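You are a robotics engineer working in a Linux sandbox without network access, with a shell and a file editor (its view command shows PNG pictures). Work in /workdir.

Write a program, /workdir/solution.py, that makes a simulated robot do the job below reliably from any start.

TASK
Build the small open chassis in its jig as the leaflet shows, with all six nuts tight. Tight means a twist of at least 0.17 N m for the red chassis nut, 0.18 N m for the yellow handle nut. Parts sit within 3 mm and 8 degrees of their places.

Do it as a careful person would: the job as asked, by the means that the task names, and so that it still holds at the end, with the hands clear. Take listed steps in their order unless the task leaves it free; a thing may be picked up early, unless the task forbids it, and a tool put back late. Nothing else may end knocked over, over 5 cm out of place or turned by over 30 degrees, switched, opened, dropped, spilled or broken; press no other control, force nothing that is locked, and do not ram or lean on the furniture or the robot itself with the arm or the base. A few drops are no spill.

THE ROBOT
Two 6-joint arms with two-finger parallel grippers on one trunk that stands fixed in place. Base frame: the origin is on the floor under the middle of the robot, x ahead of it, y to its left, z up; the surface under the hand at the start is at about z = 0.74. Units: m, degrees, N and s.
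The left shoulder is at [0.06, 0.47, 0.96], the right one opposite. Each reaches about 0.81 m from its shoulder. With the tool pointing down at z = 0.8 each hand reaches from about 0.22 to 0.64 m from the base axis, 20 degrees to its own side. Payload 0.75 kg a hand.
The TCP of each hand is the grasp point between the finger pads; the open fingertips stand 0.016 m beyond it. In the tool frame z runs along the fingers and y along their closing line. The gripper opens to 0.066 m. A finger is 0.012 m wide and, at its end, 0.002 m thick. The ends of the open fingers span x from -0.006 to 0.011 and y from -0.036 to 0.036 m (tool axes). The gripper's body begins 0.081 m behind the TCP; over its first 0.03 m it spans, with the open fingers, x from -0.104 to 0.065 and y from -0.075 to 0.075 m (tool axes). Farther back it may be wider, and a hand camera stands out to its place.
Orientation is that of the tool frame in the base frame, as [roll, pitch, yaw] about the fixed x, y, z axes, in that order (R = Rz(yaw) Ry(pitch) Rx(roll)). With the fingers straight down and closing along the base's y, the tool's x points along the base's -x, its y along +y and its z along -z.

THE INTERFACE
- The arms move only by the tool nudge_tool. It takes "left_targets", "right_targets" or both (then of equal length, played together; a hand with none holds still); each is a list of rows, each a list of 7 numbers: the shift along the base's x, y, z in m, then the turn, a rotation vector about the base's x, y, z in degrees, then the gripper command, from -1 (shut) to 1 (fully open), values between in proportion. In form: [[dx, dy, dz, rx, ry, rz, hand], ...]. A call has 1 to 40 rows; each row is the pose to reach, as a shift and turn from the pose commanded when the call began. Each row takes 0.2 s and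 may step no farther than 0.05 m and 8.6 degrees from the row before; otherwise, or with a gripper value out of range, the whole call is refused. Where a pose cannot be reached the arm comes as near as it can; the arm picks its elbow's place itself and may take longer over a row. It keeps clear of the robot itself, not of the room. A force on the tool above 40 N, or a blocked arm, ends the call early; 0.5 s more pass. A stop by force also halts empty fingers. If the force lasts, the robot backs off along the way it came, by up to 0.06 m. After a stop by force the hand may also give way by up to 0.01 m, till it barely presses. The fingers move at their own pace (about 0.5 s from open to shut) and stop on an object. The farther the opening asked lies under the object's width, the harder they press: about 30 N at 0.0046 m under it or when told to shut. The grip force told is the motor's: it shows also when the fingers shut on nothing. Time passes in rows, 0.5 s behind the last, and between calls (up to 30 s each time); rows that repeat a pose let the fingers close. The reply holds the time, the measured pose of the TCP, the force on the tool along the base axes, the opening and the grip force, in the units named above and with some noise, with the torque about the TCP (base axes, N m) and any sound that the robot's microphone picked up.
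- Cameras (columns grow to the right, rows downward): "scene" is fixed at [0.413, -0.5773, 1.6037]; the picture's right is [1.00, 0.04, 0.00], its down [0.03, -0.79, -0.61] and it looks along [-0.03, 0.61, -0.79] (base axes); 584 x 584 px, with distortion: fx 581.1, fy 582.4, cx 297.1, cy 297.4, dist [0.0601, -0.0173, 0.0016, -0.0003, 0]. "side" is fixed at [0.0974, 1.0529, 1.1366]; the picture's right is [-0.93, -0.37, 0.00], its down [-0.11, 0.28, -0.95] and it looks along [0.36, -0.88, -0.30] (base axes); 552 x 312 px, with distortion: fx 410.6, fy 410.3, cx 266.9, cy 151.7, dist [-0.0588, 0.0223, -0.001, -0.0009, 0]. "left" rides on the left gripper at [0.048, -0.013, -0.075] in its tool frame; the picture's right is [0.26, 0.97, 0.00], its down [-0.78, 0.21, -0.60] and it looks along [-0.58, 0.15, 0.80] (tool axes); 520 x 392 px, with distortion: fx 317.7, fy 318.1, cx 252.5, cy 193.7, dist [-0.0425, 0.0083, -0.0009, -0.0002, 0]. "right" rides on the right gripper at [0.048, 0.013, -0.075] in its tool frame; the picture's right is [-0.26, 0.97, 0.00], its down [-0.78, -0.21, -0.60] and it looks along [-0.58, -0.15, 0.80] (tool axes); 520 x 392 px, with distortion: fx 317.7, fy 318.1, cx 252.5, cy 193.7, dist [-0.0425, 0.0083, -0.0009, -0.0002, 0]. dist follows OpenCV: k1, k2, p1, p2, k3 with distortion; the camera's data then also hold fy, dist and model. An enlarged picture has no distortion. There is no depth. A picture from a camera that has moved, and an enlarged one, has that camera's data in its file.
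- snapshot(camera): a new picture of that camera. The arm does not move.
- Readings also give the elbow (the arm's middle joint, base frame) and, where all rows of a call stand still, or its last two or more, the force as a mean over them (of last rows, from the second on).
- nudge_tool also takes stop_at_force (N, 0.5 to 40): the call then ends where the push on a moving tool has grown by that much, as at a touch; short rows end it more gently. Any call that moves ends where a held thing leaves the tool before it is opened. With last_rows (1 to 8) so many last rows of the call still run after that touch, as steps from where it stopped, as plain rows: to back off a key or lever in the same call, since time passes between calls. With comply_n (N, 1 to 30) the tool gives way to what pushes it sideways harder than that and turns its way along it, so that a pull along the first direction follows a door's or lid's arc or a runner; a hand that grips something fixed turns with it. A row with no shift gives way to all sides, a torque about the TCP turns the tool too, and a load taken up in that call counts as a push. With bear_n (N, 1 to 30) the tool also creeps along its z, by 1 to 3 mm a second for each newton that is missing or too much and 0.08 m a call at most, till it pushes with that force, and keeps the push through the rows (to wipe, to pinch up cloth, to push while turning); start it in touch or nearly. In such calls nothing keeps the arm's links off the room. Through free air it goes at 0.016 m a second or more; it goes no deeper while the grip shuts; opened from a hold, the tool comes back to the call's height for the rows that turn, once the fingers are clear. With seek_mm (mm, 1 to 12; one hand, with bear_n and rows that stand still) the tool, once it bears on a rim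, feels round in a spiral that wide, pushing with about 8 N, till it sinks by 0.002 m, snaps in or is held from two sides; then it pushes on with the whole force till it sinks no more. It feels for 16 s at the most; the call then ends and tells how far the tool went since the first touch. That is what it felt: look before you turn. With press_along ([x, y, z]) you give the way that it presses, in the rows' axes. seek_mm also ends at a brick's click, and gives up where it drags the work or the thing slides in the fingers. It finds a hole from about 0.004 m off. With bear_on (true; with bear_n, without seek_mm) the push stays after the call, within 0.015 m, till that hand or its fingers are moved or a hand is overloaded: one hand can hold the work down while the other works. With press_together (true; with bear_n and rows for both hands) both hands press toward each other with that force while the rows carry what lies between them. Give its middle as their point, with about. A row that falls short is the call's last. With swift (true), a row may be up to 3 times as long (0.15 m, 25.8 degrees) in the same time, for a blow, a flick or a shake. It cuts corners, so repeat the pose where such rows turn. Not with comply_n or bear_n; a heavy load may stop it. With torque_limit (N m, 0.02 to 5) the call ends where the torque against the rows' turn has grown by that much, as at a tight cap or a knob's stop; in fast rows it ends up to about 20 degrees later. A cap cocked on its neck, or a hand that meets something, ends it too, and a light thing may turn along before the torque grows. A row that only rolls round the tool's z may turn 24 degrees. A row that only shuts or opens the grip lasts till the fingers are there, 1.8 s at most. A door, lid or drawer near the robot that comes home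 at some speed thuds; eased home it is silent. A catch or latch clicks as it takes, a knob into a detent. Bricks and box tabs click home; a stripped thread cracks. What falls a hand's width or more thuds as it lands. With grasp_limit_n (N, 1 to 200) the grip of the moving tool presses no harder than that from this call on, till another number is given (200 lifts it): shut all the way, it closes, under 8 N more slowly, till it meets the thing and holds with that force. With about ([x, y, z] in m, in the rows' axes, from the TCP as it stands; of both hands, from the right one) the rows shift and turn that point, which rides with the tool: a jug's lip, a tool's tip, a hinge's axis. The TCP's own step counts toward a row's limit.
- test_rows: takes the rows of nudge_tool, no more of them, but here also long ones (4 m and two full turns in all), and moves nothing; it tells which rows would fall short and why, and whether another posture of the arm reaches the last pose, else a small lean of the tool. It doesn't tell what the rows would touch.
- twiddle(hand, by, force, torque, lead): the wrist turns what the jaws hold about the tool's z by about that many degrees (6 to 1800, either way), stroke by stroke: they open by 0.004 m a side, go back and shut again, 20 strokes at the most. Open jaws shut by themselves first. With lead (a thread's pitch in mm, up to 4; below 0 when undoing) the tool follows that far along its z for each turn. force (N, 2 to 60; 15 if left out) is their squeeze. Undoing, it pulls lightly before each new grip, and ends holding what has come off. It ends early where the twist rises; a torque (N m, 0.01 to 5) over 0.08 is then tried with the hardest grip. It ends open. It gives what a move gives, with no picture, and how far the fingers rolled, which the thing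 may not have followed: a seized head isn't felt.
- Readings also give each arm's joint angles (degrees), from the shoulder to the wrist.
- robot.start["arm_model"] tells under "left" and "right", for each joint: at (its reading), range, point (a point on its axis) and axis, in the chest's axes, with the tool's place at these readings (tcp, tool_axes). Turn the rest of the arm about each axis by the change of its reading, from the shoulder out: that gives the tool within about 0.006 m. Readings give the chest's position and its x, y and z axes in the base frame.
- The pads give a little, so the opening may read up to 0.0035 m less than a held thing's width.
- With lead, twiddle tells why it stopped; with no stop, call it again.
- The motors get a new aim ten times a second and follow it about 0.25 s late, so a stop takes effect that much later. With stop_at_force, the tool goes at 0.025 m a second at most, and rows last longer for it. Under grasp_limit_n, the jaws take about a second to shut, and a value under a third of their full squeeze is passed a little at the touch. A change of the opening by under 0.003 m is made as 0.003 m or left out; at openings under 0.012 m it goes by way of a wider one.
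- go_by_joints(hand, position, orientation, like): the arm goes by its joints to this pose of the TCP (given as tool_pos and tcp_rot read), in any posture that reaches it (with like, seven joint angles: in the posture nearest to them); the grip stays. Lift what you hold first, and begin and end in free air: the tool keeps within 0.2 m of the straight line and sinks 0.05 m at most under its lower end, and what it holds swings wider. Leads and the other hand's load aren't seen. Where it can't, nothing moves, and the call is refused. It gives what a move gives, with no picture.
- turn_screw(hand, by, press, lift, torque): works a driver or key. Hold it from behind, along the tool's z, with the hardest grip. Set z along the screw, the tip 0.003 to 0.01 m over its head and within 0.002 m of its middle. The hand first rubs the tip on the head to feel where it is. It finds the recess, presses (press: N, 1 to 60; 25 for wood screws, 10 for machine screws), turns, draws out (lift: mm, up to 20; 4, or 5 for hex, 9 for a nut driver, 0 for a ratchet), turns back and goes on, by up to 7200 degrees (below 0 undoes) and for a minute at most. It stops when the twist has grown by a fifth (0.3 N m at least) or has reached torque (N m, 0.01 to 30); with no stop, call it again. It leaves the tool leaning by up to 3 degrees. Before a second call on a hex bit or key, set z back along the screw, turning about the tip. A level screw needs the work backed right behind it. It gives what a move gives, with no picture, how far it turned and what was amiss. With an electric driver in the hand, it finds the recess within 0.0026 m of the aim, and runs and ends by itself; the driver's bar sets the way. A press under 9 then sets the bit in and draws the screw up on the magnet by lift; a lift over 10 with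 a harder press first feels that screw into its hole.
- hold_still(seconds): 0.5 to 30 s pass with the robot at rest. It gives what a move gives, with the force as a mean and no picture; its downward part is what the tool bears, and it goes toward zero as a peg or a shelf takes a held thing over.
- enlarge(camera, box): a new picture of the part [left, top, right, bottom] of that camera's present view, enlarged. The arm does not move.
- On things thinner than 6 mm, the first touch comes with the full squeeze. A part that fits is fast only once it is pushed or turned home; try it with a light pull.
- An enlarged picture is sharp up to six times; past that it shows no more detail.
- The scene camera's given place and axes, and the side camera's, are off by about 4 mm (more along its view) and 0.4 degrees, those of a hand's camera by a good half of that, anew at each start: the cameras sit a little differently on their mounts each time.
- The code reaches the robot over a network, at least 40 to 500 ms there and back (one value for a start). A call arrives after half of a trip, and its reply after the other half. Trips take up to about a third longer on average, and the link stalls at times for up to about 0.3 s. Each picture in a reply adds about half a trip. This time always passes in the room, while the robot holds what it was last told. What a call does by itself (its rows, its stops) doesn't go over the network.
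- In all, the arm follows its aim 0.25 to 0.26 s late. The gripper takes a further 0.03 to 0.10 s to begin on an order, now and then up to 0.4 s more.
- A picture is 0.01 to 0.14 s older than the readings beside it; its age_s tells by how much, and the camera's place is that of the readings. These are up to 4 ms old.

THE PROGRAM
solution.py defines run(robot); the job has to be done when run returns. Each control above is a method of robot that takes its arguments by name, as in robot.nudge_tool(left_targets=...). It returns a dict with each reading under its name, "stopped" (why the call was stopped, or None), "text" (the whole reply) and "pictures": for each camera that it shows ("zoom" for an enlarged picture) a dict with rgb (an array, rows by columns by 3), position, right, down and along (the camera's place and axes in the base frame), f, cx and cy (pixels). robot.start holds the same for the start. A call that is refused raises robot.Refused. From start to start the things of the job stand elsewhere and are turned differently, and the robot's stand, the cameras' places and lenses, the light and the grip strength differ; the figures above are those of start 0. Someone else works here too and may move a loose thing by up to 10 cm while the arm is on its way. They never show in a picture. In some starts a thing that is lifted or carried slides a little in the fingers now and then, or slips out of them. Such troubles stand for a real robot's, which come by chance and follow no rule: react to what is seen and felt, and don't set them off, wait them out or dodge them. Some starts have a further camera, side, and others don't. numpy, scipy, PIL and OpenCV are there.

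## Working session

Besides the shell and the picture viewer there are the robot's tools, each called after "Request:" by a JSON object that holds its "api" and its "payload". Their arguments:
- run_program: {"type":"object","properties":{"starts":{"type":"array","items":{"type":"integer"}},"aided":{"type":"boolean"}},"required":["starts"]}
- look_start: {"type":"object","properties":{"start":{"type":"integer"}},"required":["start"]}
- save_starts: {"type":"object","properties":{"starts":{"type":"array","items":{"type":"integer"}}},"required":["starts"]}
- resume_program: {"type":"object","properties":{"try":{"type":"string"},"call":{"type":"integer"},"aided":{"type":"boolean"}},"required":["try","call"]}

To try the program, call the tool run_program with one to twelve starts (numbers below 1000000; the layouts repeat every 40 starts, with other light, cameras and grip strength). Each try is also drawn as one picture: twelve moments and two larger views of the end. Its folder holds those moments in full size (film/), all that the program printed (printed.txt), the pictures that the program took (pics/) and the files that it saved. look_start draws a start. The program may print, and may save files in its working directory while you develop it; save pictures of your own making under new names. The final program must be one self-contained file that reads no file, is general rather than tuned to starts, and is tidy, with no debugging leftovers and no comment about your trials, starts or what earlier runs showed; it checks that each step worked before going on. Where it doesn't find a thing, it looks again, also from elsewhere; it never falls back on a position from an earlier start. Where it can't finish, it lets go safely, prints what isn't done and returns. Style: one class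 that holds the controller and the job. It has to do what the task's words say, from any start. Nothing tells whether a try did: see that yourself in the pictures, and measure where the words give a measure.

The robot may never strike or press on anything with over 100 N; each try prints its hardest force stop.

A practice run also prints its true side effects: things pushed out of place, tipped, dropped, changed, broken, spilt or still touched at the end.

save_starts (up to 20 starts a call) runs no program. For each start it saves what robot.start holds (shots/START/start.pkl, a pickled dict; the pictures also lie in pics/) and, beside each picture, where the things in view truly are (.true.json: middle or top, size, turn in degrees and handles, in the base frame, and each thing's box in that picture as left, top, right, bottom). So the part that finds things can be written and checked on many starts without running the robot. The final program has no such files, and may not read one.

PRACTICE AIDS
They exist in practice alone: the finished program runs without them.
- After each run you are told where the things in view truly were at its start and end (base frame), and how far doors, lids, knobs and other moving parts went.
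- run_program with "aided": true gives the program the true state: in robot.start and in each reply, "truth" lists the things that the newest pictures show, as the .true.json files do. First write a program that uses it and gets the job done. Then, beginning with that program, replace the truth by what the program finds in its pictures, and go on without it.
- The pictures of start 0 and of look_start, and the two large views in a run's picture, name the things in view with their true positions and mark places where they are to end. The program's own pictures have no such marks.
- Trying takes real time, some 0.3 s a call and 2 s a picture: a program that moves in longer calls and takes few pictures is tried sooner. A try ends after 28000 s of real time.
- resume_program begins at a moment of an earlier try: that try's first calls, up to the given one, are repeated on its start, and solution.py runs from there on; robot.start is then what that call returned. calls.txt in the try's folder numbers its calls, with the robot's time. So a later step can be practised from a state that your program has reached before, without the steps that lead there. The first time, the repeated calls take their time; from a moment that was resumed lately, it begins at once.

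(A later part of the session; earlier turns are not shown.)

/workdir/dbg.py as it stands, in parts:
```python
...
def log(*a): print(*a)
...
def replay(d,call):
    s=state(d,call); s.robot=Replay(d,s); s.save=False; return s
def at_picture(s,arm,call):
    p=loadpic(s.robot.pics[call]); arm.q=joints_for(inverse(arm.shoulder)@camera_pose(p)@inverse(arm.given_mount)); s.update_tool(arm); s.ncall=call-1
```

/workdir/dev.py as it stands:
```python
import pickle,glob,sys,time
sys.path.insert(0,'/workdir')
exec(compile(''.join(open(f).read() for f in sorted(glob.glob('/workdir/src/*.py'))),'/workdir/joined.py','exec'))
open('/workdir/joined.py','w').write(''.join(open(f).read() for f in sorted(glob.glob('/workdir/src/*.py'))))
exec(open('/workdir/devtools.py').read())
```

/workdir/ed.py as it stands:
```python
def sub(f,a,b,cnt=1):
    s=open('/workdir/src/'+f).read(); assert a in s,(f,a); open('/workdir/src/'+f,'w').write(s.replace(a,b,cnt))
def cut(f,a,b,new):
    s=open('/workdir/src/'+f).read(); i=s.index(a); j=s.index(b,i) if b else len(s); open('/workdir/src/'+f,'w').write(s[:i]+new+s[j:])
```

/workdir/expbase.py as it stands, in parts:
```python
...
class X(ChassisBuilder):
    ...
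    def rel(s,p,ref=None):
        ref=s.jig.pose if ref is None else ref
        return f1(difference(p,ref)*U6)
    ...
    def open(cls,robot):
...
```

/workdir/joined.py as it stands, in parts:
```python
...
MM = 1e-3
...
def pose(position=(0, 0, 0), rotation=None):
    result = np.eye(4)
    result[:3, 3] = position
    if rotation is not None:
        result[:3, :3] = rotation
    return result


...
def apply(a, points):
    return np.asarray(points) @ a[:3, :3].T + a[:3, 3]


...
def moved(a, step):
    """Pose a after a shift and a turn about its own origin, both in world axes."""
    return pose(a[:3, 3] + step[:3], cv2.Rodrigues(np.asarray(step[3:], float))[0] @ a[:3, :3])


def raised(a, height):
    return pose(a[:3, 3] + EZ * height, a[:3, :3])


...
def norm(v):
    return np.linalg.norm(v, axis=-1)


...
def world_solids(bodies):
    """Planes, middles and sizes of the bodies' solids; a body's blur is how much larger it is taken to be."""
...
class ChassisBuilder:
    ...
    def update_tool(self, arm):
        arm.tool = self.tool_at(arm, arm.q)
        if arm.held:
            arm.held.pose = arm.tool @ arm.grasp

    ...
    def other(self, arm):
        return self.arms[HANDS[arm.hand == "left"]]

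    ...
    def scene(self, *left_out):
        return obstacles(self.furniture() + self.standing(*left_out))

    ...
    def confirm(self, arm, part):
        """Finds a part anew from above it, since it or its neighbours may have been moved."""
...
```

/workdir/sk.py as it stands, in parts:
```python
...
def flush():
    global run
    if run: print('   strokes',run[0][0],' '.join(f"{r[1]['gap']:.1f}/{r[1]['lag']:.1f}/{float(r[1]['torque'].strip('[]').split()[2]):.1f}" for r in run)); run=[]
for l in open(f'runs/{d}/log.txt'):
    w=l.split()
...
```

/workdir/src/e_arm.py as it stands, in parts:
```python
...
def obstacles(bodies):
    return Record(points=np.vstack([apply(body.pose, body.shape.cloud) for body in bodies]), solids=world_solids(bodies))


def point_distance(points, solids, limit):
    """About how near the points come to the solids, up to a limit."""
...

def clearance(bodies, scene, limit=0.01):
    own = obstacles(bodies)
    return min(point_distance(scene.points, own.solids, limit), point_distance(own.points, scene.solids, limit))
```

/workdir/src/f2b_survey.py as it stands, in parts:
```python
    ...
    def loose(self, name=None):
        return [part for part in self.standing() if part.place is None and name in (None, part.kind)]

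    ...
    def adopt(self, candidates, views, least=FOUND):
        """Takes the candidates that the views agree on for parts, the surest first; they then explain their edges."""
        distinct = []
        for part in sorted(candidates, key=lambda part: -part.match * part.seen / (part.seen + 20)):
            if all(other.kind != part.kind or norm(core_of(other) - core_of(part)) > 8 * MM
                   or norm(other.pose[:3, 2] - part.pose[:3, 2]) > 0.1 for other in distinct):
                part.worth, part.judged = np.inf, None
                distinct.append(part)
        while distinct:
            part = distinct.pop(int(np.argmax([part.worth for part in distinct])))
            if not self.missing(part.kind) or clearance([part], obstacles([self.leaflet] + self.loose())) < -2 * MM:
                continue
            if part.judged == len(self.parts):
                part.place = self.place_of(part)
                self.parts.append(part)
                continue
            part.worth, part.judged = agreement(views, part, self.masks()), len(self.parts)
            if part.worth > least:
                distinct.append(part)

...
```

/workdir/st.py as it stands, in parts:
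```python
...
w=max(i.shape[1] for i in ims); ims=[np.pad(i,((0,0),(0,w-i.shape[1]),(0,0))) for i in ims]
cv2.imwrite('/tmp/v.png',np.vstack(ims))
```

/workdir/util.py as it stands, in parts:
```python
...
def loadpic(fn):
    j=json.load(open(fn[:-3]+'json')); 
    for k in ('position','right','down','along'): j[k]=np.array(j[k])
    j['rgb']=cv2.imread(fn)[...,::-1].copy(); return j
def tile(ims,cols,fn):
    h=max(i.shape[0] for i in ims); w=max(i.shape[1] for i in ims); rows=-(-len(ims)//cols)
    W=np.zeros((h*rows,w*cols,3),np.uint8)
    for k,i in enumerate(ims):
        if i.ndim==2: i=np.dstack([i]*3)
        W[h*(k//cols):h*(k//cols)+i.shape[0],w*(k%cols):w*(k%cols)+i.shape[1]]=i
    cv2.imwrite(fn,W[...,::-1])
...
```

```bash
cd /workdir; grep -v "fit[0-9]\|travel\|DUMP" runs/025_start0/log.txt | sed 's/  */ /g' | cut -c1-170 | sed -n '1,135p'
```

```text
RESUMED /workdir/runs/024_start0/state_633_1255.4_91.pkl 0.021636752860299494
[('chassis foot', dict_keys(['name', 'centre', 'size', 'yaw', 'tilt', 'foot_top_z'])), ('chassis foot', dict_keys(['name', 'centre', 'size', 'yaw', 'tilt', 'foot_top_z'])
 640 1280s measured red [-0.4 0.3 6.2 0.2 -0.2 0.4] F [0.7 -1.4 4.1] gap 32.7
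 644 1301s RUN y -555 gap 21.7 sq 10 off [-0.5 -0.1 -1.1 -0.0] l6 0.6 Tz 0.06 
 649 1312s measured red [-0.2 0.1 5.5 0.2 0.1 1.7] F [2.6 -2.0 -4.9] gap 32.7
 650 1312s (142.0, 0.816)
 652 1325s RUN y -555 gap 21.7 sq 12 off [0.1 -0.3 -0.6 0.5] l6 0.9 Tz 0.01 
 657 1336s measured red [-0.1 0.3 4.6 0.4 0.1 2.9] F [12.7 -14.6 -3.3] gap 32.7
 658 1336s (-172.0, 0.815)
 660 1350s RUN y -555 gap 21.7 sq 12 off [0.3 -0.2 -0.6 0.3] l6 0.8 Tz 0.03 
 665 1361s measured red [-0.1 0.3 3.7 0.3 0.0 3.8] F [13.7 -14.5 -3.1] gap 32.7
 666 1361s (-127.0, 0.814)
 668 1375s RUN y -555 gap 21.7 sq 11 off [0.2 -0.4 -1.4 -0.0] l6 0.5 Tz -0.02 
 673 1386s measured red [-0.1 0.3 2.8 0.3 -0.0 4.5] F [12.6 -14.5 -3.0] gap 32.7
 674 1386s (-83.0, 0.813)
 676 1400s RUN y -555 gap 21.7 sq 12 off [-0.2 -0.1 -0.5 0.1] l6 0.7 Tz 0.00 
 681 1411s measured red [0.0 0.2 1.9 0.2 -0.1 5.0] F [6.6 -7.0 -4.5] gap 32.7
 682 1411s (-38.0, 0.812)
 684 1425s RUN y -555 gap 21.7 sq 11 off [1.3 -0.8 -0.6 -0.1] l6 0.6 Tz 0.07 
 689 1436s measured red [0.0 0.2 1.0 0.2 -0.1 5.7] F [6.6 -6.9 -5.2] gap 32.7
 690 1436s (7.0, 0.811)
 692 1439s GRIP 200 21.3 (7.0, 0.811)
 694 1441s y -250 gap 21.3 sq 30 off [0.4 0.3 -0.0 0.2] l6 0.5 Tz 0.04 (-3.0, 0.811)
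 695 1443s y -260 gap 21.3 sq 30 off [0.6 0.4 -0.1 0.1] l6 0.4 Tz 0.01 
 696 1445s y -270 gap 21.3 sq 30 off [0.6 0.3 -0.4 0.2] l6 0.5 Tz 0.04 
 698 1446s y -280 gap 21.3 sq 30 off [0.8 0.3 -0.1 0.3] l6 0.6 Tz 0.01 (-32.0, 0.811)
 699 1448s y -290 gap 21.3 sq 30 off [1.1 0.1 -0.4 0.3] l6 0.5 Tz 0.05 
 700 1449s y -300 gap 21.3 sq 30 off [1.3 -0.2 -0.3 0.4] l6 0.7 Tz 0.09 
 702 1451s y -310 gap 21.3 sq 30 off [1.4 0.1 -0.3 -0.0] l6 0.2 Tz -0.02 (-63.0, 0.811)
 703 1453s y -320 gap 21.3 sq 30 off [1.5 0.1 -0.3 0.2] l6 0.4 Tz 0.03 
 704 1454s y -330 gap 21.3 sq 30 off [1.5 -0.2 -0.5 0.5] l6 0.7 Tz 0.05 
 706 1456s y -340 gap 21.3 sq 30 off [1.2 -0.1 -0.4 0.2] l6 0.4 Tz 0.05 (-92.0, 0.811)
 707 1458s y -350 gap 21.3 sq 30 off [1.4 -0.2 -0.4 0.1] l6 0.3 Tz 0.07 
 708 1459s y -360 gap 21.3 sq 31 off [1.2 -0.1 -0.4 0.1] l6 0.2 Tz 0.02 
 710 1460s y -370 gap 21.3 sq 30 off [1.0 -0.0 0.7 0.3] l6 0.5 Tz 0.07 (-122.0, 0.812)
 711 1462s y -380 gap 21.3 sq 30 off [1.1 -0.1 -0.1 0.1] l6 0.3 Tz 0.01 
 712 1464s y -390 gap 21.3 sq 30 off [1.1 -0.1 -0.1 0.3] l6 0.5 Tz 0.03 
 714 1465s y -400 gap 21.3 sq 30 off [0.9 0.2 -0.1 0.5] l6 0.7 Tz 0.04 (-152.0, 0.811)
 715 1467s y -410 gap 21.3 sq 30 off [0.8 0.0 -0.2 0.3] l6 0.5 Tz 0.07 
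 716 1468s y -420 gap 21.3 sq 29 off [0.4 0.1 0.2 0.2] l6 0.6 Tz 0.06 
 718 1470s y -430 gap 21.3 sq 30 off [0.7 0.0 0.3 0.2] l6 0.4 Tz 0.02 (177.0, 0.811)
 719 1472s y -440 gap 21.3 sq 30 off [0.5 -0.5 0.1 0.5] l6 0.9 Tz 0.09 
 720 1473s y -450 gap 21.3 sq 30 off [0.5 -0.5 0.0 0.4] l6 0.7 Tz -0.01 
 722 1474s y -460 gap 21.3 sq 30 off [0.8 -0.7 0.0 0.2] l6 0.5 Tz 0.00 (148.0, 0.811)
 723 1476s y -470 gap 21.3 sq 30 off [0.6 -0.4 -0.7 0.4] l6 0.6 Tz 0.04 
 724 1478s y -480 gap 21.3 sq 30 off [0.7 -0.5 -0.7 0.4] l6 0.7 Tz 0.05 
 726 1479s y -490 gap 21.3 sq 30 off [0.3 -0.7 -0.6 0.2] l6 0.5 Tz 0.03 (118.0, 0.81)
 727 1481s y -500 gap 21.3 sq 30 off [0.3 -0.5 0.0 0.3] l6 0.6 Tz 0.04 
 728 1483s y -510 gap 21.3 sq 30 off [0.2 -0.5 -0.5 1.0] l6 1.4 Tz 0.16 
 730 1484s y -520 gap 21.3 sq 30 off [-0.1 -0.3 -0.5 1.2] l6 1.5 Tz 0.18 (89.0, 0.81)
 731 1486s y -530 gap 21.3 sq 30 off [-0.0 -0.2 -0.6 2.0] l6 2.4 Tz 0.33 
 732 1487s y -540 gap 21.7 sq 30 off [0.2 -0.2 -0.7 2.7] l6 2.9 Tz 0.43 
 734 1489s y -550 gap 22.0 sq 30 off [-0.0 0.0 -0.7 2.3] l6 2.6 Tz 0.45 (65.0, 0.81)
 740 1501s measured red [-0.3 0.5 0.3 0.1 0.1 6.9] F [5.5 -6.2 -6.0] gap 33.1
 743 1506s GRIP 200 22.4 (65.0, 0.81)
 745 1508s y -250 gap 22.8 sq 30 off [0.6 -0.2 1.7 0.8] l6 1.2 Tz 0.09 (65.0, 0.81)
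 746 1509s y -260 gap 22.4 sq 30 off [0.5 0.3 1.4 0.3] l6 0.6 Tz 0.05 
 747 1511s y -270 gap 21.7 sq 30 off [0.4 0.8 1.1 0.1] l6 0.4 Tz 0.02 
 749 1512s y -280 gap 21.7 sq 30 off [0.5 0.3 0.7 2.9] l6 3.1 Tz 0.42 (65.0, 0.81)
 750 1514s y -290 gap 22.8 sq 30 off [0.9 0.4 0.8 2.0] l6 2.2 Tz 0.34 
 751 1516s y -300 gap 22.8 sq 30 off [1.1 0.9 0.7 1.0] l6 1.2 Tz 0.20 
 753 1517s y -310 gap 22.0 sq 30 off [1.9 1.0 0.4 0.0] l6 0.2 Tz 0.02 (64.0, 0.81)
 754 1519s y -320 gap 21.3 sq 30 off [2.3 1.1 0.3 1.6] l6 1.7 Tz 0.20 
 755 1520s y -330 gap 22.0 sq 30 off [3.8 2.1 0.3 2.5] l6 2.4 Tz 0.34 
 757 1522s y -340 gap 22.4 sq 30 off [5.9 2.2 0.3 2.6] l6 2.3 Tz 0.37 (63.0, 0.81)
 758 1524s STOPPED stopped in row 3 (left hand): the held thing left the tool; the commanded pose is now the measured one
 758 1524s TEXT ['stopped in row 3 (left hand): the held thing left the tool; the commanded pose is now the measured one']
 758 1524s y -350 gap 0.0 sq 24 off [16.9 7.3 3.9 1.8] l6 0.8 Tz 0.00 stopped in row 3 (left hand): the held thing left the tool; the commanded pose is now the 
 764 1531s measured red [-0.2 0.4 0.2 0.2 -0.1 -7.5] F [12.8 -14.6 -3.2] gap 33.1
 765 1534s PROFILE
 767 1535s GRIP 200 22.4 (63.0, 0.81)
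 769 1537s y -244 gap 22.4 sq 30 off [0.3 0.8 -0.3 1.7] l6 1.9 Tz 0.30 (62.0, 0.811)
 771 1539s y -248 gap 22.8 sq 30 off [0.3 0.8 -0.5 1.6] l6 1.8 Tz 0.27 (62.0, 0.81)
 773 1540s y -252 gap 22.8 sq 30 off [0.2 1.4 -0.6 0.9] l6 1.0 Tz 0.16 (61.0, 0.81)
 775 1542s y -256 gap 22.8 sq 30 off [0.5 1.1 -0.6 0.7] l6 0.9 Tz 0.07 (61.0, 0.81)
 777 1544s y -260 gap 22.8 sq 30 off [0.4 1.5 -0.7 0.8] l6 1.0 Tz 0.13 (61.0, 0.81)
 779 1546s y -264 gap 22.4 sq 30 off [0.7 0.5 -0.8 -0.2] l6 0.1 Tz -0.04 (61.0, 0.81)
 781 1547s y -268 gap 22.0 sq 30 off [0.7 0.2 -0.7 -0.2] l6 -0.0 Tz -0.02 (61.0, 0.81)
 783 1549s y -272 gap 21.7 sq 30 off [0.8 0.4 -0.7 -0.2] l6 0.2 Tz -0.02 (61.0, 0.81)
 785 1551s y -276 gap 21.3 sq 30 off [0.9 0.8 -0.8 0.8] l6 1.0 Tz 0.16 (61.0, 0.81)
 787 1552s y -280 gap 21.3 sq 30 off [0.8 1.3 -0.3 2.1] l6 2.1 Tz 0.39 (61.0, 0.811)
 789 1554s y -284 gap 21.7 sq 30 off [0.9 1.4 -0.3 2.8] l6 2.9 Tz 0.47 (58.0, 0.811)
 791 1556s y -288 gap 21.7 sq 30 off [1.0 1.1 -0.7 2.7] l6 2.9 Tz 0.53 (55.0, 0.81)
 793 1557s y -292 gap 21.7 sq 29 off [1.2 1.4 -0.5 2.6] l6 2.7 Tz 0.41 (52.0, 0.81)
 795 1559s y -296 gap 22.0 sq 30 off [1.4 1.4 -0.5 2.2] l6 2.3 Tz 0.36 (51.0, 0.81)
 800 1563s measured red [-0.2 0.5 0.2 0.1 0.0 -6.4] F [12.9 -14.4 -3.3] gap 33.1
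 803 1568s LIMIT 0.15 21.3 (51.0, 0.81)
 804 1570s STOPPED stopped in row 3 (left hand): the torque grew by the amount asked; the commanded pose is now the measured one
 805 1570s y -296 gap 21.7 sq 30 off [0.2 0.5 1.0 53.3] l6 53.8 Tz -0.02 stopped in row 3 (left hand): the torque grew by the amount asked; the commanded pose is n (51.0,
 812 1583s measured red [-0.3 0.5 0.2 0.2 0.1 -5.0] F [7.6 -8.9 -3.0] gap 33.4
 815 1587s LIMIT 0.25 21.3 (51.0, 0.81)
 816 1589s STOPPED stopped in row 3 (left hand): the torque grew by the amount asked; the commanded pose is now the measured one
 817 1589s y -296 gap 21.3 sq 30 off [-0.5 2.0 -0.8 52.9] l6 53.4 Tz -0.08 stopped in row 3 (left hand): the torque grew by the amount asked; the commanded pose is n (51.
 824 1602s measured red [-0.2 0.3 0.2 0.1 0.1 -4.2] F [12.6 -14.1 -4.5] gap 33.4
 827 1607s LIMIT 0.35 21.3 (51.0, 0.81)
 829 1610s y -296 gap 21.7 sq 30 off [1.6 2.7 -0.0 2.5] l6 2.6 Tz 0.38 (50.0, 0.81)
 834 1615s measured red [-0.2 0.4 0.2 0.2 0.1 -3.3] F [13.8 -14.9 -3.9] gap 32.7
 837 1619s LIMIT 0.5 21.7 (50.0, 0.81)
 839 1623s y -296 gap 21.7 sq 30 off [0.3 0.0 -1.0 2.4] l6 2.7 Tz 0.44 (49.0, 0.81)
 844 1627s measured red [-0.2 0.5 0.2 0.1 0.0 -2.5] F [10.6 -12.2 -4.5] gap 32.7
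 851 1644s measured red [0.1 0.1 0.2 0.3 -0.0 -0.3] F [-2.8 1.8 2.0] gap 32.7
 853 1649s PROFILE
 855 1651s GRIP 200 21.7 (-117.0, 0.81)
 857 1653s y -58 gap 22.0 sq 30 off [0.3 -1.3 1.8 1.0] l6 1.6 Tz 0.35 (-117.0, 0.81)
 859 1654s y -62 gap 22.4 sq 30 off [0.7 -1.8 1.6 1.0] l6 1.2 Tz 0.35 (-117.0, 0.81)
 861 1656s y -66 gap 22.8 sq 30 off [0.8 -2.0 1.4 0.8] l6 1.2 Tz 0.35 (-118.0, 0.81)
 863 1658s y -70 gap 22.8 sq 30 off [0.2 -1.2 1.4 1.0] l6 1.3 Tz 0.30 (-118.0, 0.81)
 865 1659s y -74 gap 22.8 sq 30 off [0.1 -0.8 1.3 0.7] l6 1.1 Tz 0.29 (-118.0, 0.81)
 867 1661s y -78 gap 22.8 sq 30 off [0.3 -0.6 1.3 0.2] l6 -0.1 Tz 0.19 (-118.0, 0.81)
 869 1663s y -82 gap 22.4 sq 30 off [0.3 -0.8 1.1 0.2] l6 0.7 Tz 0.24 (-118.0, 0.81)
 871 1664s y -86 gap 22.0 sq 30 off [0.4 -0.7 1.1 -0.4] l6 -0.3 Tz -0.02 (-118.0, 0.81)
 873 1666s y -90 gap 21.7 sq 30 off [0.6 -0.5 0.8 -0.2] l6 -0.4 Tz 0.06 (-118.0, 0.81)
 875 1668s y -94 gap 21.3 sq 30 off [0.7 -0.2 0.7 0.3] l6 0.2 Tz 0.21 (-118.0, 0.81)
 877 1670s y -98 gap 21.3 sq 30 off [0.6 -0.2 0.7 1.1] l6 1.2 Tz 0.43 (-118.0, 0.81)
 879 1671s y -102 gap 21.7 sq 30 off [0.6 -0.0 0.7 1.9] l6 1.7 Tz 0.54 (-120.0, 0.81)
 881 1673s y -106 gap 22.0 sq 30 off [0.8 -0.4 0.7 1.8] l6 1.8 Tz 0.49 (-121.0, 0.81)
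 886 1678s measured red [0.2 0.1 0.2 0.2 -0.1 0.0] F [14.8 -9.2 -6.2] gap 33.1
 889 1682s LIMIT 0.15 21.3 (-121.0, 0.81)
 890 1684s STOPPED stopped in row 3 (left hand): the torque grew by the amount asked; the commanded pose is now the measured one
 891 1684s y -108 gap 21.7 sq 30 off [2.5 -1.2 -0.1 50.8] l6 47.6 Tz -0.24 stopped in row 3 (left hand): the torque grew by the amount asked; the commanded pose is n (-12
 897 1689s measured red [0.2 0.0 0.2 0.2 -0.1 0.3] F [13.6 -10.0 -6.4] gap 33.4
 900 1694s LIMIT 0.25 21.7 (-124.0, 0.81)
 901 1695s STOPPED stopped in row 3 (left hand): the torque grew by the amount asked; the commanded pose is now the measured one
 902 1695s y -108 gap 21.7 sq 30 off [2.4 -1.3 1.4 49.2] l6 44.8 Tz -0.14 stopped in row 3 (left hand): the torque grew by the amount asked; the commanded pose is n (-125
 908 1700s measured red [0.2 0.0 0.2 0.2 -0.1 0.4] F [14.5 -9.5 -5.8] gap 33.4
 911 1705s LIMIT 0.35 21.7 (-125.0, 0.81)
 913 1709s y -108 gap 21.3 sq 31 off [0.8 1.9 -0.6 1.5] l6 1.4 Tz 0.51 (-126.0, 0.81)
 918 1713s measured red [0.1 0.1 0.2 0.2 0.0 0.6] F [14.5 -9.4 -6.8] gap 33.4
 921 1718s LIMIT 0.5 21.7 (-126.0, 0.81)
 923 1721s y -108 gap 21.7 sq 29 off [0.2 -1.3 -0.5 1.3] l6 1.7 Tz 0.36 (-127.0, 0.81)
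 928 1726s measured red [0.1 0.1 0.2 0.1 -0.0 0.6] F [14.7 -10.4 -5.4] gap 33.4
```

```bash
cd /workdir && python3 - <<'E'
from ed import *
sub('e_arm.py','''def clearance(bodies, scene, limit=0.01):
    own = obstacles(bodies)
    return min(point_distance(scene.points, own.solids, limit), point_distance(own.points, scene.solids, limit))
''','''def clearance(bodies, scene, limit=0.01):
    own = obstacles(bodies)
    return min(point_distance(scene.points, own.solids, limit), point_distance(own.points, scene.solids, limit))


def overlaps(part, others):
    """Whether a part would reach well into others; it is lifted a little, lest their faces lie flush."""
    points = apply(raised(part.pose, 3 * MM), np.vstack([part.shape.cloud, part.shape.middles]))
    return point_distance(points, world_solids(others), MM) < -1.5 * MM
''')
sub('f2b_survey.py','clearance([part], obstacles([self.leaflet] + self.loose())) < -2 * MM','overlaps(part, [self.leaflet] + self.loose())')
E
cat > q2.py <<'E'
from dbg import *
import dev
ag=agreement
def agreement(views,part,*a):
    r=ag(views,part,*a); print('   agreement',len(views),part.kind,part.place is not None,s.rel(part.pose),'%.2f'%r,'scale %.1f'%(views[0].f/norm(views[0].eye.pose[:3,3]-part.pose[:3,3])*MM)) if r<0.5 or len(views)>1 else 0; return r
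dev.agreement=agreement
ims=[]
for d,c in [a.split(':') for a in sys.argv[1:]]:
    c=int(c); s=replay(d,c); L=[l for l in open(f'runs/{d}/log.txt') if l.split()[:1]==[str(c)] and 'PLAN' in l][0]; w=L.split(); a=s.arms[w[4]]
    xy=np.array(L.split('from [')[1].split()[:2],float)*MM; part=min(s.loose(w[3]),key=lambda p:norm((p.pose-s.jig.pose)[:2,3]-xy))
    o=s.other(a); o.q=o.parking; s.update_tool(o); print(d,c,w[3:5])
    a.base=moved(a.shoulder,a.errors[6:12]); a.gap=0.066; k=min(k for k in s.robot.pics if k>c); at_picture(s,a,k)
    ims+=[loadpic(s.robot.pics[k+i])['rgb'] for i in (0,1)]; n=len(s.parts)
    try: s.confirm(a,part); print('ok',n,len(s.parts))
    except RuntimeError as e: print(e)
tile(ims,4,'/tmp/v.png')
E
grep "PLAN foot" runs/024_start19/log.txt runs/024_start13/log.txt | cut -c1-90;  OMP_NUM_THREADS=1 python3 q2.py 024_start2:511 024_start19:537 024_start19:549 024_start19:558
```

```text
runs/024_start19/log.txt:  46   145s PLAN foot right cost 2.3 w 6.0 tip [0.0 0.0 27.5] lea
runs/024_start19/log.txt: 101   212s PLAN foot left cost 1.0 w 24.0 tip [0.0 0.0 8.8] lean
runs/024_start19/log.txt: 132   264s PLAN foot left cost 1.8 w 6.0 tip [0.0 0.0 27.1] lean
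runs/024_start19/log.txt: 228   369s PLAN foot left cost 0.5 w 24.0 tip [0.0 0.0 7.5] lean
runs/024_start13/log.txt:  43   130s PLAN foot left cost 1.6 w 6.0 tip [0.0 0.0 26.7] lean
runs/024_start13/log.txt: 111   198s PLAN foot left cost 0.0 w 24.0 tip [0.0 0.0 7.5] lean
runs/024_start13/log.txt: 132   235s PLAN foot right cost 1.5 w 6.0 tip [0.0 0.0 26.7] lea
runs/024_start13/log.txt: 224   335s PLAN foot left cost 0.5 w 24.0 tip [0.0 0.0 7.5] lean
runs/024_start13/log.txt: 262   389s PLAN foot left cost 2.9 w 6.0 tip [0.0 0.0 27.5] lean
024_start2 511 ['cross', 'left']
   agreement 2 cross False [16.1 300.1 0.0 0.0 -0.0 176.3] 0.63 scale 1.4
ok 19 19
024_start19 537 ['red', 'right']
   agreement 1 upright False [179.2 333.1 0.0 0.0 0.0 39.2] 0.49 scale 0.4
   agreement 1 foot True [59.6 -90.9 8.3 0.0 -0.0 -0.1] 0.49 scale 1.0
the red nut is not where it was
024_start19 549 ['red', 'right']
   agreement 1 foot True [59.6 -90.9 8.3 0.0 -0.0 -0.1] 0.49 scale 1.0
the red nut is not where it was
024_start19 558 ['red', 'right']
   agreement 1 foot True [59.6 -90.9 8.3 0.0 -0.0 -0.1] 0.44 scale 0.8
   agreement 1 foot True [-60.0 -89.7 8.0 0.1 -0.3 89.7] 0.48 scale 0.8
   agreement 2 red False [-5.4 -327.0 0.0 0.0 0.0 50.8] 0.45 scale 1.7
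the red nut is not where it was
```

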